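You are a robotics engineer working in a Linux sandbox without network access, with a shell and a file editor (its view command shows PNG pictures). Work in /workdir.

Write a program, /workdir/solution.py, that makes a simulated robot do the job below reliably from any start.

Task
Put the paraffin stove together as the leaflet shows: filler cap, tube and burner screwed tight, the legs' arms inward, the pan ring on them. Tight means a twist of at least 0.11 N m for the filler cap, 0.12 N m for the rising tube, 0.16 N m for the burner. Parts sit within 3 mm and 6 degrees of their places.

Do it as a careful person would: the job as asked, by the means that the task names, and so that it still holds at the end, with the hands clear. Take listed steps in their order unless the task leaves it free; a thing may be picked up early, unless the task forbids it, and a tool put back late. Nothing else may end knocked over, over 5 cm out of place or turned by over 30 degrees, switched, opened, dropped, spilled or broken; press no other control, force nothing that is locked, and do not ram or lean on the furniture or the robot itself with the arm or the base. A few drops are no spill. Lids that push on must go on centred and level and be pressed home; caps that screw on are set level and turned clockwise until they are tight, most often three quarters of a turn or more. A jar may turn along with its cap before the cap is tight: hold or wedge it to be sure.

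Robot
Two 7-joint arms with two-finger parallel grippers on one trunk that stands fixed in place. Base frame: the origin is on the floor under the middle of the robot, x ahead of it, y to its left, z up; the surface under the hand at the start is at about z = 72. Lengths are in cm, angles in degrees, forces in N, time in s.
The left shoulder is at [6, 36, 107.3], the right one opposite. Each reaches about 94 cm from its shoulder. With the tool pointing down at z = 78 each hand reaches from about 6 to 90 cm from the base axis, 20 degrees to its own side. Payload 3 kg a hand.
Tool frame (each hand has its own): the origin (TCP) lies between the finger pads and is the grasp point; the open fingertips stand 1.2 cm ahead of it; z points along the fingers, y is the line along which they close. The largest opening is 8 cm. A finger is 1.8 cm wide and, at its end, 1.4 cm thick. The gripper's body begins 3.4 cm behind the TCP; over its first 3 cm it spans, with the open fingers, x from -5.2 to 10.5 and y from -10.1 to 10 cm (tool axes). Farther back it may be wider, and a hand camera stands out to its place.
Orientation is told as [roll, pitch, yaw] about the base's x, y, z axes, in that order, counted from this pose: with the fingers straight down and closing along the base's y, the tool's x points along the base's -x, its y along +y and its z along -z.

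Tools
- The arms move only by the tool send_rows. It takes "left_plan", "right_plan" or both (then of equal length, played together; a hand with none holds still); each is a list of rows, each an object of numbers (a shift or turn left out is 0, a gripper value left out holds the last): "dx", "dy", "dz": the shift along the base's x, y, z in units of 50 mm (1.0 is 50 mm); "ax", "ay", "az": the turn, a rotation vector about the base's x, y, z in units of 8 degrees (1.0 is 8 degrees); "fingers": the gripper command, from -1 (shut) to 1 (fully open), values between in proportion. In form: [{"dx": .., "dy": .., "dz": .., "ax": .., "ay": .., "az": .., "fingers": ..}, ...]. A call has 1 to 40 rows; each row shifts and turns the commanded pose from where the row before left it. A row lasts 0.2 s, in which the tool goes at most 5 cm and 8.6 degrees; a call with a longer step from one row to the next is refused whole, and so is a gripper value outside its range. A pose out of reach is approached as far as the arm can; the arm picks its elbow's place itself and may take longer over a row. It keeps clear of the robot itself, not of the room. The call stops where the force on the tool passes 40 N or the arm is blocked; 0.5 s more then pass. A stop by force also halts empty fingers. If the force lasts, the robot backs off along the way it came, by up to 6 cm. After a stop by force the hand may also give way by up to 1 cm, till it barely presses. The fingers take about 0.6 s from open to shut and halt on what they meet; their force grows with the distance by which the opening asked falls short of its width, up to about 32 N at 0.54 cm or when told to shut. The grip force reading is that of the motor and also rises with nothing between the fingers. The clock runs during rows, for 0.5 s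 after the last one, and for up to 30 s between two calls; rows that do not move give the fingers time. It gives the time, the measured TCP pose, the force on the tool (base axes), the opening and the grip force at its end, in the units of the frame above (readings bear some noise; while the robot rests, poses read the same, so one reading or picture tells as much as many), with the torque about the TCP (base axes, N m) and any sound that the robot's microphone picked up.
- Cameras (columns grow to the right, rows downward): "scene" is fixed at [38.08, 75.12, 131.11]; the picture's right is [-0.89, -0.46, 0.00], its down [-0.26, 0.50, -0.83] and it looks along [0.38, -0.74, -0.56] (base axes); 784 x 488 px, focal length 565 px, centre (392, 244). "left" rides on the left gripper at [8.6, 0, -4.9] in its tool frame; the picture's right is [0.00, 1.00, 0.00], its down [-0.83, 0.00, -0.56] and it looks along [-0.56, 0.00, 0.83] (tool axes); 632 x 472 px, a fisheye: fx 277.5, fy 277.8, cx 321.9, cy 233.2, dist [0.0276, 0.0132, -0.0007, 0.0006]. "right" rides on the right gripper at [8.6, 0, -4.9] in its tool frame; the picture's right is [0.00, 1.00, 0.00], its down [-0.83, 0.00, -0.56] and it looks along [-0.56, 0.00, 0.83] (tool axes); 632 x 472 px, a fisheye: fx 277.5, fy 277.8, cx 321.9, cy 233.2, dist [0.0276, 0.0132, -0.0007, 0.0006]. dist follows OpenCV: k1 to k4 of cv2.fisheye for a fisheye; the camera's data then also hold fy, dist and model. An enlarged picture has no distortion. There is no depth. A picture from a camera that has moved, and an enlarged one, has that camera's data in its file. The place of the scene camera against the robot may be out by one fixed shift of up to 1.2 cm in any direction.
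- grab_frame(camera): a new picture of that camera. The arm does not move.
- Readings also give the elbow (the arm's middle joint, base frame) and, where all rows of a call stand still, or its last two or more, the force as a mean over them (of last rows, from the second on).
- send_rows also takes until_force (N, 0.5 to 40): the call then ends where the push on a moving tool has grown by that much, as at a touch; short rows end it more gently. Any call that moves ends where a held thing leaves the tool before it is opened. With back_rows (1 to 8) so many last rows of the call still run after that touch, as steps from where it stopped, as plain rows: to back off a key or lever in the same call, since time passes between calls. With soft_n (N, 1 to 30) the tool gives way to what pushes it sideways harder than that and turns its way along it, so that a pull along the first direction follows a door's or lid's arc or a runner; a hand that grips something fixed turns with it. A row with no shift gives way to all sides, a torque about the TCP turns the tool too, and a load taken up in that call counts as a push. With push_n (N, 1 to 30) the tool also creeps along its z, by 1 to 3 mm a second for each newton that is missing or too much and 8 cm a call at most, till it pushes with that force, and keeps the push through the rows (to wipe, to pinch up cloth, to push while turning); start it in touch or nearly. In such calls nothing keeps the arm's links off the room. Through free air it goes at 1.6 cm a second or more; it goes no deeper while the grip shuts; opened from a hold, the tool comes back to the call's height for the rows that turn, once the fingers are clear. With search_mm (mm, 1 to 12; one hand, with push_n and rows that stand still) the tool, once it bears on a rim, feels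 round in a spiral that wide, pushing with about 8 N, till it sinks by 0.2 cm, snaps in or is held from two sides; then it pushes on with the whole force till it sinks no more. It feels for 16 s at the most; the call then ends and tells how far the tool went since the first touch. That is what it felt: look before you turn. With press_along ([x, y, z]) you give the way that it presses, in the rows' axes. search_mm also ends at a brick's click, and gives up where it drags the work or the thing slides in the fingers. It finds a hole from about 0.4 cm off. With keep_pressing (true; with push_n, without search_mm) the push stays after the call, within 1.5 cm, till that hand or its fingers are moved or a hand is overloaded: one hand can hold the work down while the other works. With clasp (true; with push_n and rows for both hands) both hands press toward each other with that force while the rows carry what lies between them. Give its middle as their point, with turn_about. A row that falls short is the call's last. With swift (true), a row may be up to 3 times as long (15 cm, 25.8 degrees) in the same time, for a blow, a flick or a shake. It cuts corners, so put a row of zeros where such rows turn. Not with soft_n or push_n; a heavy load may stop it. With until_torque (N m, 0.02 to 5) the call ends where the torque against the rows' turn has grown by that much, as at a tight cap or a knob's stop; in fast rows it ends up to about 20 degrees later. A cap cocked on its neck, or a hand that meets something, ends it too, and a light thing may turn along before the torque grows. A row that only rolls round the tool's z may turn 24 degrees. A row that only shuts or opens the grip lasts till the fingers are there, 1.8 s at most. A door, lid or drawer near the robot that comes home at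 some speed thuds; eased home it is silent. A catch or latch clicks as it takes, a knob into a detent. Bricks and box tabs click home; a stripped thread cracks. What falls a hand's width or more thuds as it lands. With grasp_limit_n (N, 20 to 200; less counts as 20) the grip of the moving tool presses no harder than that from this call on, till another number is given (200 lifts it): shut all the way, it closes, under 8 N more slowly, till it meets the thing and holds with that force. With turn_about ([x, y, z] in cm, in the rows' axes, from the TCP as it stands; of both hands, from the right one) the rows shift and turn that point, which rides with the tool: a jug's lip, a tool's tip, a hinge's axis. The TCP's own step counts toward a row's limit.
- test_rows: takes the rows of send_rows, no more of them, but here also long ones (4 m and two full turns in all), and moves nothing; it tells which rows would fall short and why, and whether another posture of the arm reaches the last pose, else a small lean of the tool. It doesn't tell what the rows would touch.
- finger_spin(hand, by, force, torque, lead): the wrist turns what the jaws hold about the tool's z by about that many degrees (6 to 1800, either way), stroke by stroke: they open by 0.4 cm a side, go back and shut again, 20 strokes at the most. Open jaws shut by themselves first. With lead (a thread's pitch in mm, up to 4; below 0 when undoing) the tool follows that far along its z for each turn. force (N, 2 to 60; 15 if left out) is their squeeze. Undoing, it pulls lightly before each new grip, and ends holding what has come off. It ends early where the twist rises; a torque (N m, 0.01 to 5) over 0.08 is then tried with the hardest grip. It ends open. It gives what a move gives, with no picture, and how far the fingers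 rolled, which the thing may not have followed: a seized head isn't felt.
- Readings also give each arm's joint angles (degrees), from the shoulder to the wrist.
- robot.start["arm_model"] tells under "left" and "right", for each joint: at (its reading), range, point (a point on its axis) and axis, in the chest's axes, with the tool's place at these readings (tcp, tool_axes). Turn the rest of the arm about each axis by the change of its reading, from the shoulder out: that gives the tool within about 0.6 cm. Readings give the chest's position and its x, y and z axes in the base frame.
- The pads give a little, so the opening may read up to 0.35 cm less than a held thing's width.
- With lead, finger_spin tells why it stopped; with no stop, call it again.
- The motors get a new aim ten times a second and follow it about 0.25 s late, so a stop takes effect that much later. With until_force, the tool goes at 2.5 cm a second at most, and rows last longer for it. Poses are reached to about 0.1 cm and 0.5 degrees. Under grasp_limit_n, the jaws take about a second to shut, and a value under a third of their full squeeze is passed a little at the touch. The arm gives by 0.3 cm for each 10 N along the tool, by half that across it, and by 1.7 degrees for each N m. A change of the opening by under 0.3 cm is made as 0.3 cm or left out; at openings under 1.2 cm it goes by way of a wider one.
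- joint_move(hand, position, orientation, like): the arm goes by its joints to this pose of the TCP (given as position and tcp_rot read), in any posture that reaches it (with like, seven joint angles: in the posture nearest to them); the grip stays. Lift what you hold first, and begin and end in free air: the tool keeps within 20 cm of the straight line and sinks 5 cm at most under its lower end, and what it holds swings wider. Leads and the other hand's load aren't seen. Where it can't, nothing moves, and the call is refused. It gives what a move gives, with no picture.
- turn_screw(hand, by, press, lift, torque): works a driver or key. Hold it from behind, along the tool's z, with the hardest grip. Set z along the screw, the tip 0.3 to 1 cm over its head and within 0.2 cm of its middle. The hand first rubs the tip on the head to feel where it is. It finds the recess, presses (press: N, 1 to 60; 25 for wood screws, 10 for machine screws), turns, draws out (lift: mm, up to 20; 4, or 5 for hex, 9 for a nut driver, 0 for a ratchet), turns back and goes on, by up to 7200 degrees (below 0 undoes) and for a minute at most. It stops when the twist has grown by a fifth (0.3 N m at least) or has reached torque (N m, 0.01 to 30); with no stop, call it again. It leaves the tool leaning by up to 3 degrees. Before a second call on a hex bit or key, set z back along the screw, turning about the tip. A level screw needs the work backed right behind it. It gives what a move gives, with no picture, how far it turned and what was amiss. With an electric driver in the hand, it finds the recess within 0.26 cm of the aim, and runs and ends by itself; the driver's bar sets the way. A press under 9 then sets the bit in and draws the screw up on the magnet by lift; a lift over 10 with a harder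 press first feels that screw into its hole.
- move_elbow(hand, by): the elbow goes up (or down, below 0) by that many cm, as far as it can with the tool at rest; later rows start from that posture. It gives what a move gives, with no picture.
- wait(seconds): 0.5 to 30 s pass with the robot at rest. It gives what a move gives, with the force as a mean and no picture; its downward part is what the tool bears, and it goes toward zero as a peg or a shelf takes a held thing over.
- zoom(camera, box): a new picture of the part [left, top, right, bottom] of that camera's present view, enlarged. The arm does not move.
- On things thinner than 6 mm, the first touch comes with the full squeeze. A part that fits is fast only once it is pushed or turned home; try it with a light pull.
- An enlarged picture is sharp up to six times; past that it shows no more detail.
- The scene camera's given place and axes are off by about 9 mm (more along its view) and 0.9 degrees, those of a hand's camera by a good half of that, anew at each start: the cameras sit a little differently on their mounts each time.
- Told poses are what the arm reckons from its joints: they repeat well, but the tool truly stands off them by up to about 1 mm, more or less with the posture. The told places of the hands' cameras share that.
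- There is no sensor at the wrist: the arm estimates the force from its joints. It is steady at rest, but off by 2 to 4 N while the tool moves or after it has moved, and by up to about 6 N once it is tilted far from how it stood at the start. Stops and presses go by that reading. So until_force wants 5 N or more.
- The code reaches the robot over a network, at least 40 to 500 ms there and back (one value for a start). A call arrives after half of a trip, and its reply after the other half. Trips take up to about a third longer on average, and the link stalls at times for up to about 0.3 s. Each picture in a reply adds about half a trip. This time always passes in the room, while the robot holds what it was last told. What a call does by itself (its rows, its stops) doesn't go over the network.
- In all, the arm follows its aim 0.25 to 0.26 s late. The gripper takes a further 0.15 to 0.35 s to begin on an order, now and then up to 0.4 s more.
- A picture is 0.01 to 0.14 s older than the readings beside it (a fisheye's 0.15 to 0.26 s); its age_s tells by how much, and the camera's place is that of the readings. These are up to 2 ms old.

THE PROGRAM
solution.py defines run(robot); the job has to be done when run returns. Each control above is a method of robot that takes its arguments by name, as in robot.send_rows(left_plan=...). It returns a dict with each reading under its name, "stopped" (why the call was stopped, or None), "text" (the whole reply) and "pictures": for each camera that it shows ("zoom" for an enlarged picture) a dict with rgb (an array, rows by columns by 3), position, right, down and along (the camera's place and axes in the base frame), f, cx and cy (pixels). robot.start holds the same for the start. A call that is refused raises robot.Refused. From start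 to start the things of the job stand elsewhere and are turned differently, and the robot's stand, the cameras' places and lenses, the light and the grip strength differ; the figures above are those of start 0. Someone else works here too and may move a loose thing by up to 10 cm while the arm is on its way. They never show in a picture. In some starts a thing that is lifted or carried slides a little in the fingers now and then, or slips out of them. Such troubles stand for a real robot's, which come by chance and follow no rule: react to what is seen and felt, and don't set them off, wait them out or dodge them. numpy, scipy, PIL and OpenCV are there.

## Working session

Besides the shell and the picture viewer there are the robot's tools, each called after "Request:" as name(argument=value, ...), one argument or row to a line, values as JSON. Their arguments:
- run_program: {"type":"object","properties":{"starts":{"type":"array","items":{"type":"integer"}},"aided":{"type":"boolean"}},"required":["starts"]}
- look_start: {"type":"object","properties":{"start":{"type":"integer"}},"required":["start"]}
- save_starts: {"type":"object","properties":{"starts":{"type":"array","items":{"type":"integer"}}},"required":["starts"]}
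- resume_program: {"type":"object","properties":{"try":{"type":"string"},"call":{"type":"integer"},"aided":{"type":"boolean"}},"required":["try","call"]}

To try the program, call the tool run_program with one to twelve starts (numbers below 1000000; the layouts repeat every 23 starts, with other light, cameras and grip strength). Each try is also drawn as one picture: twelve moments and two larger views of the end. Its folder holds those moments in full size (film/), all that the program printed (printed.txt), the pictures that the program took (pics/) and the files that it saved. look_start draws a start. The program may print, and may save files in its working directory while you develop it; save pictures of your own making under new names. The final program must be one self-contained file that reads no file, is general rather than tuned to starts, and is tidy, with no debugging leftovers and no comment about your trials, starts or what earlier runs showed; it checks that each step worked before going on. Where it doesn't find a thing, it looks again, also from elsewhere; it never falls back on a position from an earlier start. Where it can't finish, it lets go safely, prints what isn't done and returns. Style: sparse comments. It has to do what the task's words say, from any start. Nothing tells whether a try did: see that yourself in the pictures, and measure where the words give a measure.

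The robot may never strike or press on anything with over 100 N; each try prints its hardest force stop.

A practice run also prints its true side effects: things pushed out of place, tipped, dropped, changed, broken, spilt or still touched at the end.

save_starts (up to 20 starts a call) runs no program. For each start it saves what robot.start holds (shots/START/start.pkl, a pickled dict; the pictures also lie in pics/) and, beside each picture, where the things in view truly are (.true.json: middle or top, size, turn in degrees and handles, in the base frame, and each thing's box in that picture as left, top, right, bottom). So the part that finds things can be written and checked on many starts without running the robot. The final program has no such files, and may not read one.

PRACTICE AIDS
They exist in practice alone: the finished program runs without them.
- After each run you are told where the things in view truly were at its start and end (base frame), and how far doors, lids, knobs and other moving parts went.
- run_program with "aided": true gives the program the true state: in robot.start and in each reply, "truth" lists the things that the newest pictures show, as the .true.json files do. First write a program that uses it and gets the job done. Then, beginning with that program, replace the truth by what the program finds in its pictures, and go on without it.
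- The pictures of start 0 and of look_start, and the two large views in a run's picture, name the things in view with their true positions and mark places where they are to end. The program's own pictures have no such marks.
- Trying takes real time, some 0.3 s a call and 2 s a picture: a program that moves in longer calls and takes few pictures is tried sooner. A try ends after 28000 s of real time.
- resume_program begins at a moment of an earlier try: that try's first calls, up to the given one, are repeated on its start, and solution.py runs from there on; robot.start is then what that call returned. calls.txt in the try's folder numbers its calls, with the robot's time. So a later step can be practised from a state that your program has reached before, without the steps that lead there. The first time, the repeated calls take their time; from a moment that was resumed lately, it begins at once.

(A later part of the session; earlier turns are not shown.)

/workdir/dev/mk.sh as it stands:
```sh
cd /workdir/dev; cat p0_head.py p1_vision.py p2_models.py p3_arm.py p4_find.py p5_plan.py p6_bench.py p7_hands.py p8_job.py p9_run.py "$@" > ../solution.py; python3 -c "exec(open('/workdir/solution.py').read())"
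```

```bash
cd /workdir/dev; sh mk.sh; cat p0_head.py p1_vision.py p2_models.py
```

```text
"""Assembles the paraffin stove in the order of its leaflet. Lengths in cm, angles in degrees."""
import collections
import copy
import functools
import itertools

import cv2
import numpy as np
from scipy import ndimage
from scipy.spatial import cKDTree
from scipy.spatial.transform import Rotation

EX, EY, EZ = np.eye(3)
DOWN = np.diag([-1.0, 1.0, -1.0])
TABLE = 72.0


def rot(vector):
    return Rotation.from_rotvec(np.asarray(vector, float), degrees=True).as_matrix()


def rotvec(R):
    return Rotation.from_matrix(R[..., :3, :3]).as_rotvec(degrees=True)


def pose(p=(0, 0, 0), R=np.eye(3)):
    T = np.eye(4)
    T[:3, :3], T[:3, 3] = R, p
    return T


def flat(x, y, z, yaw=0.0):
    return pose((x, y, z), rot(EZ * yaw))


def apply(T, P):
    return np.asarray(P, float) @ T[:3, :3].T + T[:3, 3]


def shifted(T, d):
    return pose(T[:3, 3] + d, T[:3, :3])


def nudged(T, twist):
    return pose(T[:3, 3] + twist[:3], rot(twist[3:]) @ T[:3, :3])


inv, norm = np.linalg.inv, np.linalg.norm


def unit(v):
    return v / np.maximum(norm(v, axis=-1, keepdims=True), 1e-12)


def heading(v):
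    return np.degrees(np.arctan2(v[1], v[0]))


def angle(a, b):
    return np.degrees(np.arccos(np.clip(unit(a) @ unit(b), -1, 1)))


def turned(T, pivot, vector):
    return pose(pivot, rot(vector)) @ shifted(T, -pivot)


def swung(T, pivot, point, seen):
    """T turned about a pivot, so that one of its points moves toward where it was seen."""
    return turned(T, pivot, unit(np.cross(point - pivot, seen - pivot)) * angle(point - pivot, seen - pivot))


def first(items):
    return items[0]


def second(items):
    return items[1]


def wrap(a, period=360.0):
    return (a + period / 2) % period - period / 2


# ---------------------------------------------------------------- pictures and edge fitting

class View:
    """A picture with its camera's pose T (columns: right, down, along)."""

    def __init__(self, picture, T):
        self.picture, self.T = picture, T
        self.eye = T[:3, 3]
        self.rgb = picture["rgb"]
        self.f = np.array([picture["f"], picture.get("fy", picture["f"])])
        self.centre = np.array([picture["cx"], picture["cy"]]) - 0.5
        self.dist = picture["dist"] if picture.get("model") == "fisheye" else None
        self.smooth = cv2.GaussianBlur(self.rgb.astype(np.float32), (0, 0), 0.7)

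    def project(self, P):
        q = (P - self.eye) @ self.T[:3, :3]
        if self.dist is None:
            return self.centre + self.f * q[..., :2] / np.maximum(q[..., 2:], 0.1)
        r = np.maximum(norm(q[..., :2], axis=-1, keepdims=True), 1e-9)
        t = np.arctan2(r, q[..., 2:])
        k1, k2, k3, k4 = self.dist
        t2 = t * t
        return self.centre + self.f * q[..., :2] / r * t * (1 + t2 * (k1 + t2 * (k2 + t2 * (k3 + t2 * k4))))

    def inside(self, uv, margin=3):
        h, w = self.rgb.shape[:2]
        ok = ((uv > margin) & (uv < (w - 1 - margin, h - 1 - margin))).all(-1)
        if self.dist is not None:
            ok &= norm(uv - self.centre, axis=-1) < 305
        return ok

    def sample(self, uv):
        uv = uv.astype(np.float32)
        return cv2.remap(self.smooth, uv[..., 0], uv[..., 1], cv2.INTER_LINEAR, borderMode=cv2.BORDER_REPLICATE)

    def scale(self, P):
        """Pixels per cm at P."""
        return self.f[0] / norm(P - self.eye)

    def silhouette(self, faces):
        mask = np.zeros(self.rgb.shape[:2], np.uint8)
        ahead = ((faces - self.eye) @ self.T[:3, 2]).min(1) > 0.5
        for corners in np.rint(self.project(faces[ahead]) * 8).astype(np.int32):
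            cv2.fillConvexPoly(mask, corners, 1, shift=3)
        return mask


class Mesh:
    """Solids as (vertices, faces); its creases and outline are the edges that a picture shows."""

    def __init__(self, *solids, wires=(), short_edges=1.0):
        vertices, triangles, edges = [], [], []
        for V, faces in solids:
            base, sides = len(vertices), {}
            vertices += list(V)
            for face in faces:
                Q = V[list(face)]
                n = unit(np.cross(Q, np.roll(Q, -1, 0)).sum(0))
                triangles += [(base + face[0], base + a, base + b) for a, b in zip(face[1:], face[2:])]
                for a, b in zip(face, face[1:] + face[:1]):
                    sides.setdefault((min(a, b), max(a, b)), []).append(n)
            edges += [(base + a, base + b, n[0], n[-1]) for (a, b), n in sides.items()]
        for a, b in wires:
            edges.append((len(vertices), len(vertices) + 1, np.zeros(3), np.zeros(3)))
            vertices += [a, b]
        self.V = np.array(vertices, float)
        self.triangles = np.array(triangles, int).reshape(-1, 3)
        self.a, self.b, self.n0, self.n1 = (np.array(column) for column in zip(*edges))
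        self.wire = ~self.n0.any(1)
        self.crease = (self.n0 * self.n1).sum(1) < np.cos(np.radians(33))
        self.focus = np.zeros(3), np.inf
        self.weight = np.where(norm(self.V[self.a] - self.V[self.b], axis=1) < 0.55, short_edges, 1.0)

    def near(self, point, radius):
        """The same mesh, with only the edges within a ball counting."""
        part = copy.copy(self)
        part.focus = point, radius
        return part

    def faces_at(self, T):
        return apply(T, self.V)[self.triangles]

    def cloud(self):
        """Points all over the surface, about 0.4 cm apart."""
        points = []
        for a, b, c in self.V[self.triangles]:
            n = int(max(norm(b - a), norm(c - a), norm(c - b)) / 0.3) + 1
            i, j = np.triu_indices(n + 1)
            points.append(a + np.outer(i / n, b - a) + np.outer(1 - j / n, c - a))
        points = np.concatenate(points)
        return points[np.unique(np.rint(points / 0.4), axis=0, return_index=True)[1]]

    def edge_points(self, T, view, blockers=(), gap=7.0):
        """Evenly spaced visible edge points, as vertex pairs and the fractions between them."""
        eye = apply(inv(T), view.eye)
        sight = eye - self.V[self.a]
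        front0, front1 = (self.n0 * sight).sum(1) > 0, (self.n1 * sight).sum(1) > 0
        shown = np.flatnonzero((front0 != front1) | (self.crease & front0) | self.wire)
        V = apply(T, self.V)
        uv = view.project(V)
        length = np.minimum(norm(uv[self.a[shown]] - uv[self.b[shown]], axis=1), 900) * self.weight[shown]
        ends = np.cumsum(length)
        at = np.arange(gap / 2, ends[-1], gap)
        k = np.searchsorted(ends, at)
        s = 1 - (ends[k] - at) / length[k]
        a, b, outline = self.a[shown[k]], self.b[shown[k]], (front0 != front1)[shown[k]] | self.wire[shown[k]]
        P = V[a] + s[:, None] * (V[b] - V[a])
        ok = view.inside(view.project(P)) & ((P - view.eye) @ view.T[:3, 2] > 1)
        ok &= norm(P - apply(T, self.focus[0]), axis=1) < self.focus[1]
        ok[ok] = ~hidden(P[ok], view.eye, np.concatenate([V[self.triangles], *blockers]))
        return a[ok], b[ok], s[ok], outline[ok]


def hidden(P, eye, triangles):
    A = triangles - eye
    normal = np.cross(A[:, 1] - A[:, 0], A[:, 2] - A[:, 0])
    front = (normal * A[:, 0]).sum(1) < -1e-9
    A, normal, D = A[front], normal[front], P - eye
    hit = np.ones((len(P), len(A)), bool)
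    for i in range(3):
        hit &= D @ np.cross(A[:, i], A[:, (i + 1) % 3]).T <= 1e-9
    rows, cols = np.nonzero(hit)
    t = (normal[cols] * A[cols, 0]).sum(1) / np.minimum((normal[cols] * D[rows]).sum(1), -1e-12)
    out = np.zeros(len(P), bool)
    out[rows[(1 - t) * norm(D[rows], axis=1) > 0.04]] = True
    return out


def lathe(profile, sides=48, T=np.eye(4)):
    """Solid of revolution from (radius, height) pairs, counter-clockwise in that plane."""
    phi = (np.arange(sides) + 0.5) * 2 * np.pi / sides
    V, rings = [], []
    for r, z in profile:
        rings.append([len(V) + (i if r else 0) for i in range(sides)])
        V += [(r * np.cos(p), r * np.sin(p), z) for p in (phi if r else phi[:1])]
    if profile[0] == profile[-1]:
        rings[-1] = rings[0]
    faces = [list(dict.fromkeys([lo[i - 1], lo[i], hi[i], hi[i - 1]]))
             for lo, hi in zip(rings, rings[1:]) for i in range(sides)]
    return apply(T, V), faces


def stack(rectangles, T=np.eye(4)):
    """Solid through rectangles (half x, half y, height), closed at both ends."""
    V = [(sx * x, sy * y, z) for x, y, z in rectangles for sx, sy in ((1, 1), (-1, 1), (-1, -1), (1, -1))]
    top = len(V) - 4
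    faces = [[k + (i + 3) % 4, k + i, k + 4 + i, k + 4 + (i + 3) % 4] for k in range(0, top, 4) for i in range(4)]
    return apply(T, V), faces + [[3, 2, 1, 0], [top, top + 1, top + 2, top + 3]]


def box(low, high):
    low, high = np.array(low, float), np.array(high, float)
    x, y, z = (high - low) / 2
    return stack([(x, y, -z), (x, y, z)], pose((low + high) / 2))


def sheet(outline, half):
    """Flat part from its (x, z) outline, counter-clockwise, all of it in sight of its first corner."""
    n = len(outline)
    V = np.array([(x, y, z) for y in (-half, half) for x, z in outline])
    faces = [[i, (i - 1) % n, n + (i - 1) % n, n + i] for i in range(n)]
    return V, faces + [list(range(n)), [n] + list(range(2 * n - 1, n, -1))]


class Probe:
    """Edge strength of a picture along the normals of a mesh's edge points."""

    def __init__(self, mesh, T, view, reach, blockers=()):
        self.view, self.reach = view, reach
        gap = np.clip(0.1 * view.scale(T[:3, 3]), 3.0, 7.0)
        self.a, self.b, self.s, self.outline = mesh.edge_points(T, view, blockers, gap)
        V = apply(T, mesh.V)
        self.P = self.points(V)
        self.uv = view.project(self.P)
        along = unit(view.project(self.P + 0.02 * unit(V[self.b] - V[self.a])) - self.uv)
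        self.normal = along[:, ::-1] * (1, -1)
        self.steps = np.arange(-reach, reach + 1.0)
        self.slope = np.zeros((len(self.P), len(self.steps)))
        if len(self.P):
            line = self.uv[:, None] + self.normal[:, None] * np.arange(-reach - 1, reach + 2.0)[:, None]
            colour = sum(view.sample(line + k * along[:, None]) for k in (-2.4, -1.2, 0, 1.2, 2.4)) / 5
            self.slope = norm(colour[:, 2:] - colour[:, :-2], axis=2) / 2

    def points(self, V):
        return V[self.a] + self.s[:, None] * (V[self.b] - V[self.a])

    def offsets(self, P):
        return ((self.view.project(P) - self.uv) * self.normal).sum(-1)

    def jacobian(self, origin):
        arm = self.P - origin
        moves = [np.broadcast_to(e, arm.shape) for e in np.eye(3)] + [np.cross(e, arm) * np.pi / 180 for e in np.eye(3)]
        return np.stack([self.offsets(self.P + 0.01 * m) / 0.01 for m in moves], 1)

    def peaks(self):
        """Strength (0 to 1) and exact place of each local maximum."""
        g = self.slope
        left, right = np.roll(g, 1, 1), np.roll(g, -1, 1)
        top = (g >= left) & (g > right)
        top[:, [0, -1]] = False
        place = self.steps + np.where(top, 0.5 * (right - left) / np.maximum(2 * g - left - right, 1e-6), 0)
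        return top * g * g / (g * g + 9.0), place


def fit(mesh, T, views, spread, blockers=(), search=0.0):
    """Moves a mesh onto the edges in the views. spread is the doubt in x, y, z and the three turns;
    search (cm) first tries shifts that wide. Returns the pose and the share of edges that match."""
    spread = np.maximum(np.array(spread, float), 1e-4)
    scale = max(view.scale(T[:3, 3]) for view in views)

    def probes(reach):
        found = [Probe(mesh, T, view, reach, blockers) for view in views]
        J = np.concatenate([p.jacobian(T[:3, 3]) for p in found])
        strength, place = (np.concatenate(c) for c in zip(*(p.peaks() for p in found)))
        return J, strength, place

    if search:
        reach = int(search * scale * 1.3) + 6
        J, strength, _ = probes(reach)
        if len(J) < 12:
            return T, 0.0
        step = max(search / 14, 1.5 / scale)
        field = ndimage.gaussian_filter1d(strength, max(1.0, 0.6 * step * scale), axis=1)
        weak = np.linalg.eigh((J[:, :3] * spread[:3]).T @ (J[:, :3] * spread[:3]))[1]
        axes = [unit(spread[:3] * weak[:, i]) for i in (2, 1, 0)]
        ticks = np.arange(-search, search + 1e-6, step)
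        depths = np.linspace(-search, search, 7) if spread[:3].min() > 0.1 else [0.0]
        shifts = np.array(list(itertools.product(ticks, ticks, depths))) @ np.array(axes)
        index = np.clip(np.rint(shifts @ J[:, :3].T).astype(int) + reach, 0, 2 * reach)
        T = shifted(T, shifts[field[np.arange(len(J)), index].sum(1).argmax()])
    moved = np.zeros(6)
    for widths in ((7, 5, 4), (4, 3, 2.2), (2.2, 1.5, 1.2), (1.2, 1.0, 1.0)):
        J, strength, place = probes(int(2.5 * widths[0]) + 3)
        if len(J) < 12:
            return T, 0.0
        delta, rows = np.zeros(6), np.arange(len(J))
        for width in np.repeat(widths, 2):
            miss = place - (J @ delta)[:, None]
            pull = strength * np.exp(-0.5 * (miss / width) ** 2)
            best = pull.argmax(1)
            w = pull[rows, best] / (2.0 * width) ** 2
            delta = np.linalg.solve((J.T * w) @ J + np.diag(spread ** -2),
                                    (J.T * w) @ place[rows, best] - moved * spread ** -2)
        T, moved = nudged(T, delta), moved + delta
    return T, float((strength * np.exp(-0.5 * (miss / 1.5) ** 2)).max(1).mean())


def best_fit(mesh, guesses, views, spread, blockers):
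    return max((fit(mesh, T, views, spread, blockers) for T in guesses), key=second)


# ---------------------------------------------------------------- shapes of the things

SOCKET_RADIUS, SOCKET_FLOOR, SOCKET_TOP, SOCKET_ANGLES = 7.04, 2.0, 5.0, (90, 210, 330)
FILLER_AT = (0.0, -4.3)


def tank_mesh():
    dome = [(4.45 + 1.74 * np.cos(t), 4.27 + 2.0 * np.sin(t)) for t in np.linspace(0, 1.3, 7)]
    pump = [(0, 0), (0.9, 0), (0.9, 1.25), (1.04, 1.25), (1.04, 2.06), (0.2, 2.06), (0.2, 3.2),
            (0.9, 3.34), (0.9, 3.55), (0, 3.8)]
    neck = [(0, 5.3), (1.1, 5.3), (1.1, 7.2), (0.48, 7.2), (0.48, 7.92), (0.4, 8.1), (0, 8.1)]
    socket = [(0.82, 0.52, 0), (0.855, 0.555, SOCKET_TOP), (0.72, 0.42, SOCKET_TOP), (0.57, 0.27, 4.7)]
    return Mesh(
        lathe([(0, 1.54), (6.265, 1.54), (6.265, 1.7), (6.19, 1.9)] + dome + [(0, 6.5)]),
        lathe([(0, 6), (1.2, 6), (1.2, 7.0), (0.385, 7.0), (0.385, 7.85), (0.29, 8.0), (0, 8.0)], 24),
        lathe(neck, 24, pose((*FILLER_AT, 0))),
        lathe(pump, 20, flat(0, 0, 0, 30) @ pose((5.6, 0, 4.65), rot((0, 68, 0)))),
        *[stack(socket, flat(0, 0, 0, a) @ pose((SOCKET_RADIUS, 0, 0))) for a in SOCKET_ANGLES])


def pad_edges(opening):
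    lines = []
    for side in (1, -1):
        for ends in (((0.741, 0.15, 1.083), (0.741, 0.85, 1.083)), ((0.865, 0.954, 0.85), (0.865, 0.954, -0.45)),
                     ((0.78, 0.811, -0.584), (-0.72, 0.811, -0.584)), ((-0.807, 0.12, -0.584), (-0.807, 0.75, -0.584))):
            lines.append([(x, side * (opening / 2 + y), z) for x, y, z in ends])
    return Mesh(wires=lines)


def finger_faces(opening):
    """Slightly oversized fingers and palm, as what hides things from the hand's camera."""
    solids = [box((-2.2, -10.2, -10), (2.2, 10.2, -3.3))]
    for side in (1, -1):
        for low, high in (((-0.95, -0.04, -0.66), (0.95, 1.6, 1.3)), ((-1.0, 0.75, -1.6), (1.0, 2.4, -0.5)),
                          ((-1.1, 1.2, -3.4), (1.1, 2.9, -1.5))):
            y = sorted(side * (opening / 2 + v) for v in (low[1], high[1]))
            solids.append(box((low[0], y[0], low[2]), (high[0], y[1], high[2])))
    return Mesh(*solids).faces_at(np.eye(4))


PROFILES = {
    "filler cap": (12, [(0, 1.0), (0.52, 1.0), (0.52, 0), (1.1, 0), (1.1, 1.2), (0.8, 1.4), (0, 1.4)]),
    "rising tube": (12, [(0, 1.2), (0.43, 1.2), (0.43, 0.08), (0.52, 0), (1.1, 0), (1.1, 2.2), (0.75, 2.4), (0.75, 3.2),
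                         (0.9, 3.2), (0.9, 3.4), (0.385, 3.4), (0.385, 4.5), (0.29, 4.7), (0, 4.7)]),
    "spirit cup": (48, [(0.45, 0), (2.0, 0), (2.2, 0.2), (2.2, 1.2), (2.05, 1.2), (2.05, 0.5), (2.02, 0.4),
                        (1.95, 0.33), (1.85, 0.3), (0.45, 0.3), (0.45, 0)]),
    "burner": (48, [(0, 1.2), (0.43, 1.2), (0.43, 0), (1.3, 0), (1.3, 1.6), (2.1, 2.1), (2.1, 3.2), (0.8, 3.2),
                    (0.8, 3.85), (0.65, 4.0), (0, 4.0)]),
    "inner cap": (48, [(0, 1.0), (0.9, 1.0), (0.9, 0), (1.25, 0), (1.25, 1.15), (1.1, 1.3), (0, 1.3)]),
    "outer cap": (48, [(0, 1.0), (1.44, 0), (1.8, 0), (1.8, 1.55), (1.4, 1.8), (0, 1.8)]),
    "pan ring": (48, [(4.8, 0), (6.2, 0), (6.2, 0.77), (4.8, 0.77), (4.8, 0)]),
}
MESHES = {name: Mesh(lathe(profile, sides)) for name, (sides, profile) in PROFILES.items()}
MESHES["tank"] = tank_mesh()
LEGS = ("first leg", "second leg", "third leg")
MESHES.update(dict.fromkeys(LEGS, Mesh(sheet([(-0.5, 14.1), (-0.5, 0), (0.5, 0), (0.5, 16), (-0.1, 16), (-0.5, 15.5),
                                              (-0.5, 15.2), (-3.4, 15.2), (-3.4, 14.7)], 0.2), short_edges=3.0)))
LEG_TOP = np.array([-1.2, 0, 15.0])
LEG_ARM, LEG_SHAFT = np.linspace((-3.2, 0, 15.2), (0.3, 0, 15.2), 8), np.linspace((0, 0, 0.4), (0, 0, 15.6), 16)
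SLOTS = [pose((0, y, 0.8)) for y in (-5.5, 0, 5.5)]
SLOT_WALLS = [(1.4, 1.1, 0), (1.4, 1.1, 2.8), (0.68, 0.38, 2.8), (0.57, 0.27, 2.5)]
MESHES["holder"] = Mesh(box((-3, -8, 0), (3, 8, 0.8)), *[stack(SLOT_WALLS, T) for T in SLOTS])

SMALL = ("filler cap", "rising tube", "spirit cup", "burner", "inner cap", "outer cap")
ORDER = SMALL + LEGS + ("pan ring",)
SOCKETS = [flat(0, 0, 0, a) @ pose((SOCKET_RADIUS, 0, SOCKET_FLOOR)) for a in SOCKET_ANGLES]
SEATS = {"filler cap": (*FILLER_AT, 7.2), "rising tube": (0, 0, 7.0), "spirit cup": (0, 0, 10.4),
         "burner": (0, 0, 10.7), "inner cap": (0, 0, 13.9), "outer cap": (0, 0, 13.9), "pan ring": (0, 0, 17.2)}
TINTS = {"inner cap": "cool", "outer cap": "dark", "pan ring": "dark", **dict.fromkeys(LEGS, "cool")}
```

```bash
cd /workdir/dev; cat p3_arm.py p4_find.py
```

```text
# ---------------------------------------------------------------- one arm

SHOULDERS = {"left": np.array([6.0, 36.0, 107.3]), "right": np.array([6.0, -36.0, 107.3])}
ROLL_RANGE = {"left": (-195.0, 105.0), "right": (-105.0, 195.0)}
FULL_REACH = 71.9


def wrist(side, p, z):
    """Distance from the shoulder to the wrist, and the way from the tool's axis to the wrist."""
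    to_shoulder = SHOULDERS[side] - (p - 20.7 * z)
    way = unit(to_shoulder - (to_shoulder @ z) * z)
    return norm(to_shoulder - 8.8 * way), way


def roll_of(side, T):
    """The last joint's angle, roughly, counted anticlockwise from above."""
    z, way = T[:3, 2], wrist(side, T[:3, 3], T[:3, 2])[1]
    middle = np.mean(ROLL_RANGE[side])
    return middle + wrap(np.degrees(np.arctan2(-np.cross(way, T[:3, 0]) @ z, way @ T[:3, 0])) - middle)


def with_roll(side, p, z, roll):
    x = rot(-z * roll) @ wrist(side, p, z)[1]
    return pose(p, np.column_stack([x, np.cross(z, x), z]))


class Arm:
    def __init__(self, robot, side, readings):
        self.robot, self.side, self.readings = robot, side, readings
        self.aim = self.T
        picture = self.call("grab_frame", camera=side)["pictures"][side]
        self.mount = inv(self.T) @ pose(picture["position"], Rotation.from_matrix(
            np.column_stack([picture["right"], picture["down"], picture["along"]])).as_matrix())
        self.lens = View(picture, np.eye(4))

    def reading(self, name):
        return np.array(self.readings[f"{self.side}_{name}"], float)

    @property
    def T(self):
        turn = Rotation.from_euler("xyz", self.reading("tcp_rot"), degrees=True).as_matrix()
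        return pose(self.reading("position"), turn @ DOWN)

    @property
    def opening(self):
        return float(self.reading("opening"))

    @property
    def squeeze(self):
        return float(self.reading("grasp_force"))

    def call(self, name, **arguments):
        reply = getattr(self.robot, name)(**arguments)
        self.readings.update(reply)
        return reply

    def rows(self, poses, opening=None):
        rows, last = [], self.aim
        for T in poses:
            step = np.r_[(T[:3, 3] - last[:3, 3]) / 5, rotvec(T[:3, :3] @ last[:3, :3].T) / 8]
            rows.append(dict(zip(("dx", "dy", "dz", "ax", "ay", "az"), map(float, step))))
            last = T
        if opening is not None:
            rows[0]["fingers"] = float(np.clip(opening / 4 - 1, -1, 1))
        return rows

    def follow(self, poses, opening=None, **options):
        """Sends the tool through the poses; returns why it stopped early, if it did."""
        for i in range(0, len(poses), 40):
            part = poses[i:i + 40]
            stopped = self.call("send_rows", **{f"{self.side}_plan": self.rows(part, opening)}, **options)["stopped"]
            off = inv(part[-1]) @ self.T
            self.aim = self.T if stopped or norm(off[:3, 3]) > 0.16 or norm(rotvec(off)) > 0.9 else part[-1]
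            if stopped or (i + 40 < len(poses) and (norm(off[:3, 3]) > 0.8 or norm(rotvec(off)) > 1)):
                return stopped or f"the {self.side} hand fell short"
        return None

    def between(self, A, B, step=4.0, turn=7.5):
        """Poses from A to B on a straight line, the last joint keeping within its range."""
        rolls = roll_of(self.side, A), roll_of(self.side, B)

        def rolling(s):
            T = A + s * (B - A)
            return with_roll(self.side, T[:3, 3], unit(T[:3, 2]), rolls[0] + s * (rolls[1] - rolls[0]))

        def straight(s):
            return nudged(A, s * np.r_[B[:3, 3] - A[:3, 3], rotvec(B[:3, :3] @ A[:3, :3].T)])

        at = straight if abs(rolls[1] - rolls[0]) < 60 else rolling
        count = max(1, int(np.ceil(norm(B[:3, 3] - A[:3, 3]) / step)))
        while True:
            poses = [at(s) for s in np.linspace(0, 1, count + 1)]
            widest = max(norm(rotvec(P[:3, :3] @ Q[:3, :3].T)) for P, Q in zip(poses, poses[1:]))
            if widest <= turn:
                return poses[1:]
            count = max(count + 1, int(count * widest / turn))

    def go(self, *targets, opening=None, step=4.0, turn=7.5, **options):
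        poses = []
        for T in targets:
            poses += self.between(poses[-1] if poses else self.aim, T, step, turn)
        return self.follow(poses, opening, **options)

    def settle(self, target):
        """Takes out the last fraction of a millimetre that the joints' friction leaves."""
        for _ in range(3):
            miss = np.r_[target[:3, 3] - self.T[:3, 3], rotvec(target[:3, :3] @ self.T[:3, :3].T)]
            if norm(miss[:3] * (1, 1, 0.5)) < 0.03 and norm(miss[3:]) < 0.3 or norm(miss) > 3:
                break
            self.follow([nudged(self.aim, 0.8 * miss)])

    def can_reach(self, *targets):
        poses = [self.aim]
        for T in targets:
            poses += self.between(poses[-1], T, 25, 60)
        return "fall short" not in self.robot.test_rows(**{f"{self.side}_plan": self.rows(poses[1:41])})["text"]

    def grip(self, opening, **options):
        self.follow([self.aim], opening, **options)

    def frame(self):
        return View(self.call("grab_frame", camera=self.side)["pictures"][self.side], self.T @ self.mount)

    def look(self, point, radius):
        """An enlarged picture of a ball around a point in the base frame."""
        camera = self.T @ self.mount
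        q = apply(inv(camera), point)
        u, v = self.lens.project(q) + 0.5
        half = float(np.clip(self.lens.f[0] * np.arcsin(min(radius / norm(q), 0.8)), 53, 200))
        u, v = float(np.clip(u, half, 632 - half)), float(np.clip(v, half, 472 - half))
        reply = self.call("zoom", camera=self.side, box=[u - half, v - half, u + half, v + half])
        return View(reply["pictures"]["zoom"], camera)

    def blockers(self):
        return apply(self.T, finger_faces(self.opening))

    def calibrate(self):
        """Finds the camera's true seat on the hand from its view of the open finger pads."""
        T, half = self.T, self.opening / 2
        self.mount = pose(-pad_shift(View(self.frame().picture, self.mount), half)) @ self.mount
        views = [self.look(apply(T, (0, side * (half + 0.5), 0.2)), 1.9) for side in (1, -1)]
        pads, doubt = pad_edges(self.opening), (1, 1, 1, 1.5, 1.5, 1.5)
        found, score = fit(pads, fit(pads, T, views, doubt, search=0.3)[0], views, doubt)
        if score > 0.7:
            self.mount = inv(found) @ T @ self.mount
        return score


def pad_shift(view, half):
    """Where the dark pads seem to be in the tool's frame, to a millimetre or so."""
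    along, across = (-0.4, 0, 0.4, 0.8), (-0.6, 0, 0.6)
    dark = [(0.865, y, z) for y in (0.45, 0.83) for z in along] + [(x, y, -0.584) for x in across for y in (0.2, 0.68)]
    light = ([(0.865, 1.1, z) for z in along] + [(x, 0.96, -0.6) for x in across]
             + [(0.85, y, 1.28) for y in (0.3, 0.7)] + [(-1.1, y, -0.584) for y in (0.2, 0.6)])
    P = np.array([(x, side * (half + y), z) for x, y, z in dark + light for side in (1, -1)])
    sign = np.repeat([-1 / len(dark)] * len(dark) + [1 / len(light)] * len(light), 2)
    level = 0.45 * np.median(view.smooth[100:400, 100:530])
    best = np.zeros(3)
    for ticks in (np.arange(-2.1, 2.11, 0.14), np.arange(-0.2, 0.21, 0.04)):
        shifts = best + np.array(list(itertools.product(ticks, repeat=3)))
        grey = view.sample(view.project(shifts[:, None] + P)).mean(-1)
        best = shifts[(np.tanh(2.5 * (grey / level - 1)) @ sign).argmax()]
    return best


# ---------------------------------------------------------------- finding things on the table

CELL = 0.25
GRID = np.stack(np.meshgrid(np.arange(44, 108, CELL), np.arange(-60, 66, CELL), TABLE, indexing="ij"), -1)[:, :, 0]
LYING, UPSIDE_DOWN = rot((0, 90, 0)), rot((180, 0, 0))
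CIRCLE = rot(np.outer(np.arange(0, 360, 20), EZ))[..., 0]


def middle(name):
    V = MESHES[name].V
    return np.array([0, 0, V[:, 2].max() / 2])


def hoop(name):
    """A circle of points within a round part."""
    return middle(name) + (MESHES[name].V[:, 0].max() - 0.35) * CIRCLE


def resting(name, R, x=0.0, y=0.0):
    """Pose of a thing that rests on the table, turned by R, with its middle over (x, y)."""
    centre = R @ middle(name)
    return pose((x - centre[0], y - centre[1], TABLE - (MESHES[name].V @ R[2]).min()), R)


def postures(name, fallen):
    """The ways in which a thing may rest, each as the list of its headings."""
    def headings(R, span, step):
        return [rot(EZ * a) @ R for a in range(0, span, step)]

    if name == "tank":
        return [headings(np.eye(3), 360, 4)]
    if name == "holder":
        return [headings(np.eye(3), 180, 6)]
    if name in LEGS:
        return [headings(rot((side, 0, 0)), 360, 4) for side in (90, -90) if fallen]
    ways = [[np.eye(3)]]
    if name in SMALL and (fallen or name == "rising tube"):
        ways.append(headings(LYING, 360, 15))
    if fallen and name not in ("rising tube", "burner", "pan ring"):
        ways.append([UPSIDE_DOWN])
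    return ways


def way_up(name, T, view):
    """The black cap has the same edges either way up: only the darkness of its hollow tells which it is."""
    if name != "outer cap" or abs(T[2, 2]) < 0.9:
        return T
    top = apply(T, middle(name)) + middle(name)
    within, rim = view.sample(view.project(top + np.multiply.outer((1.05, 1.6), CIRCLE))).mean(-1)
    return resting(name, UPSIDE_DOWN if np.percentile(within, 20) < 0.5 * np.median(rim) else np.eye(3), *top[:2])


def disc(radius):
    return cv2.getStructuringElement(cv2.MORPH_ELLIPSE, (2 * int(radius) + 1,) * 2)


def grown(mask, radius):
    return cv2.dilate(mask, disc(radius))


@functools.cache
def stencils(name, fallen):
    """For each resting pose, the outline from above as a filter: positive on the thing, negative around it."""
    half = int((norm(MESHES[name].V - middle(name), axis=1).max() + 1) / CELL)
    out = []
    for turns in postures(name, fallen):
        out.append([])
        for R in turns:
            mask = np.zeros((2 * half + 1,) * 2, np.uint8)
            for corners in np.rint((MESHES[name].faces_at(resting(name, R))[..., 1::-1] / CELL + half) * 8):
                cv2.fillConvexPoly(mask, corners.astype(np.int32), 1, shift=3)
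            rim = grown(mask, 0.8 / CELL) - mask
            out[-1].append((R, np.float32(mask / mask.sum() - rim / rim.sum())))
    return out


class Overview:
    """A wide picture, sorted by how its colours differ from the table's."""

    def __init__(self, view, fingers):
        self.view, self.fingers, self.known = view, fingers, {}
        self.clear = 1 - grown(view.silhouette(fingers), 6)
        logs = np.log(view.smooth + 4)
        top = self.chart(self.clear, 0) * (abs(GRID[..., 0] - 74) < 14) * (abs(GRID[..., 1]) < 48) > 0.5
        warmth, light = (c - np.median(self.chart(c, 0)[top]) for c in (logs[..., 0] - logs[..., 2], logs[..., 1]))
        warm = np.clip((warmth - 0.09) / 0.14, 0, 1)
        self.tints = {"warm": warm, "cool": np.clip((-warmth - 0.05) / 0.09, 0, 1),
                      "dark": np.clip((-light - 0.45) / 0.35, 0, 1) * (1 - warm)}

    def at(self, image, P):
        uv = np.float32(self.view.project(P))
        return cv2.remap(np.float32(image), uv[..., 0], uv[..., 1], cv2.INTER_LINEAR)

    def chart(self, image, height):
        """The image redrawn on a level plane at that height over the table."""
        return self.at(image, GRID + EZ * height)

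    def cover(self, poses):
        """Marks the things at these poses, and no others, as accounted for."""
        self.known = {name: self.known.get(name) for name in poses}
        for name, T in poses.items():
            if not self.known[name]:
                faces = MESHES[name].faces_at(T)
                self.known[name] = faces, grown(self.view.silhouette(faces), 2)

    def blockers(self, name):
        return [self.fingers] + [faces for other, (faces, _) in self.known.items() if other != name]

    def open_for(self, name):
        masks = [mask for other, (_, mask) in self.known.items() if other != name]
        return self.clear & (1 - np.maximum.reduce(masks)) if masks else self.clear

    def share_seen(self, name, T):
        uv = self.view.project(apply(T, MESHES[name].cloud))
        u, v = np.int32(uv[self.view.inside(uv)]).T
        return self.open_for(name)[v, u].sum() / len(uv)

    def contrast(self, name, T):
        """How much more of the thing's own colour lies within its outline than around it."""
        mask, seen = self.view.silhouette(MESHES[name].faces_at(T)), self.open_for(name)
        rim = grown(mask, 0.6 * self.view.scale(T[:3, 3])) - mask
        within, around = (self.tints[TINTS.get(name, "warm")][(m & seen) > 0] for m in (mask, rim))
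        return within.mean() - around.mean() if len(within) and len(around) else 0.0

    def lacks(self, name, T, play):
        """Whether the top of a steel or black part is in sight, and yet its colour doesn't show within that play."""
        P = apply(T, LEG_ARM if name in LEGS else hoop(name) + middle(name))
        covered = hidden(P, self.view.eye, np.concatenate(self.blockers(name)))
        P = P[self.view.inside(self.view.project(P), 12) & ~covered]
        tint = grown(self.tints[TINTS[name]], play * self.view.scale(T[:3, 3]))
        return len(P) > 5 and self.at(tint, P[None]).mean() < 0.5

    def unexplained(self, name):
        """Charts of where a part's colour shows though no known thing has it, and of where it could show."""
        twins = [mask for other, (_, mask) in self.known.items() if TINTS.get(other) == TINTS[name]]
        free = self.clear * (1 - grown(np.maximum.reduce(twins + [0 * self.clear]), 3))
        tint = self.chart(self.tints[TINTS[name]] * (1 - self.tints["dark"] * (TINTS[name] != "dark")), 0)
        free = self.chart(free, 0)
        return cv2.morphologyEx(tint, cv2.MORPH_TOPHAT, disc(2.6 / CELL)) * free, free

    def refit(self, name, T, search=0.8):
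        T, score = fit(MESHES[name], T, [self.view], (0.6, 0.6, 0.02, 0, 0, 6), self.blockers(name), search)
        return score * self.contrast(name, T), name, T

    def guesses(self, name, fallen, region):
        """Rated poses within a region of the grid in which the thing could be what the picture shows."""
        tint = self.tints[TINTS.get(name, "warm")] * self.open_for(name)
        for posture in stencils(name, fallen):
            height = apply(resting(name, posture[0][0]), middle(name))[2] - TABLE
            chart = self.chart(tint, 0.8 if name == "holder" else height)
            match = np.array([cv2.filter2D(chart, -1, stencil) for _, stencil in posture])
            best = match.max(0) * region
            peaks = np.argwhere((best == ndimage.maximum_filter(best, 13)) & (best > max(0.35, best.max() - 0.35)))
            for i, j in sorted(peaks, key=lambda at: -best[tuple(at)])[:4]:
                T = resting(name, posture[match[:, i, j].argmax()][0], *GRID[i, j, :2])
                if self.share_seen(name, T) < (0.9 if name == "tank" else 0.7):
                    continue
                guess = self.refit(name, T, 1.5 if name == "tank" else 0.8)
                yield guess
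                if len(posture) > 1:
                    turns = [resting(name, R, *apply(guess[2], middle(name))[:2]) for R, _ in posture]
                    score = np.array([self.contrast(name, T) for T in turns])
                    tops = np.flatnonzero((score >= np.roll(score, 1)) & (score >= np.roll(score, -1)))
                    for k in sorted(tops, key=lambda k: -score[k])[:3]:
                        yield self.refit(name, turns[k])

    def bare_table(self):
        return self.chart(self.clear * (np.maximum.reduce(list(self.tints.values())) < 0.3), 0) > 0.5

    def leaflet_foot(self):
        """The frame of the line where the table's colour gives way to paper, with x pointing behind it."""
        paper, table = self.chart(self.clear * self.tints["cool"], 0), self.bare_table()
        best = 0.0, None
        for x, yaw in itertools.product(np.arange(84, 105, 0.5), range(-12, 13, 2)):
            T = flat(x, 5, TABLE, yaw)
            before, behind = (cells(apply(T, np.outer(np.arange(-18, 19), EY) + EX * d)) for d in (-0.7, 0.7))
            best = max(best, ((table[before] * paper[behind]).mean(), T), key=first)
        return best


def propped_pose(name, overviews, usable):
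    """The rough pose of a part that leans on other things, and how well the pictures agree on it."""
    charts = [(seen.view.eye, usable * np.array(seen.unexplained(name))) for seen in overviews]

    def evidence(P):
        colour, shown = sum(chart[(..., *cells(eye + (P - eye) * (eye[2] - TABLE) / (eye[2] - P[..., 2:])))]
                            for eye, chart in charts)
        return colour / np.maximum(shown, 5) * (P[..., 2] > TABLE)

    space = GRID[::2, ::2, None] + np.outer(np.arange(0.3, 20, 0.6), EZ)
    seeds, rng = space[evidence(space) > 0.5], np.random.default_rng(0)
    if not len(seeds):
        return None, 0.0
    spine = (LEG_SHAFT if name in LEGS else hoop(name)) - middle(name)
    R = Rotation.random(30000, rng).as_matrix()
    centres = rng.choice(seeds, len(R)) - np.einsum("nij,nj->ni", R, rng.choice(spine, len(R)))
    for spread in np.geomspace(0.8, 0.05, 12):
        score = evidence(centres[:, None] + np.einsum("nij,kj->nki", R, spine)).mean(1)
        best = np.argsort(-score)[:40].repeat(60)
        noise = rng.normal(0, spread, (len(best), 6)) * (np.arange(len(best)) % 60 > 0)[:, None]
        centres, R = centres[best] + noise[:, :3], rot(8 * noise[:, 3:]) @ R[best]
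    z = R[0, :, 2] * np.sign(R[0, 2, 2]) if name in (*LEGS, "pan ring") else EZ
    x = unit(np.cross(EZ + 1e-3 * EX, z))
    return pose(centres[0], np.column_stack([x, np.cross(z, x), z])) @ pose(-middle(name)), score.max()


def cells(P):
    index = np.rint((P[..., :2] - GRID[0, 0, :2]) / CELL).astype(int)
    return tuple(np.moveaxis(np.clip(index, 0, np.array(GRID.shape[:2]) - 1), -1, 0))
```

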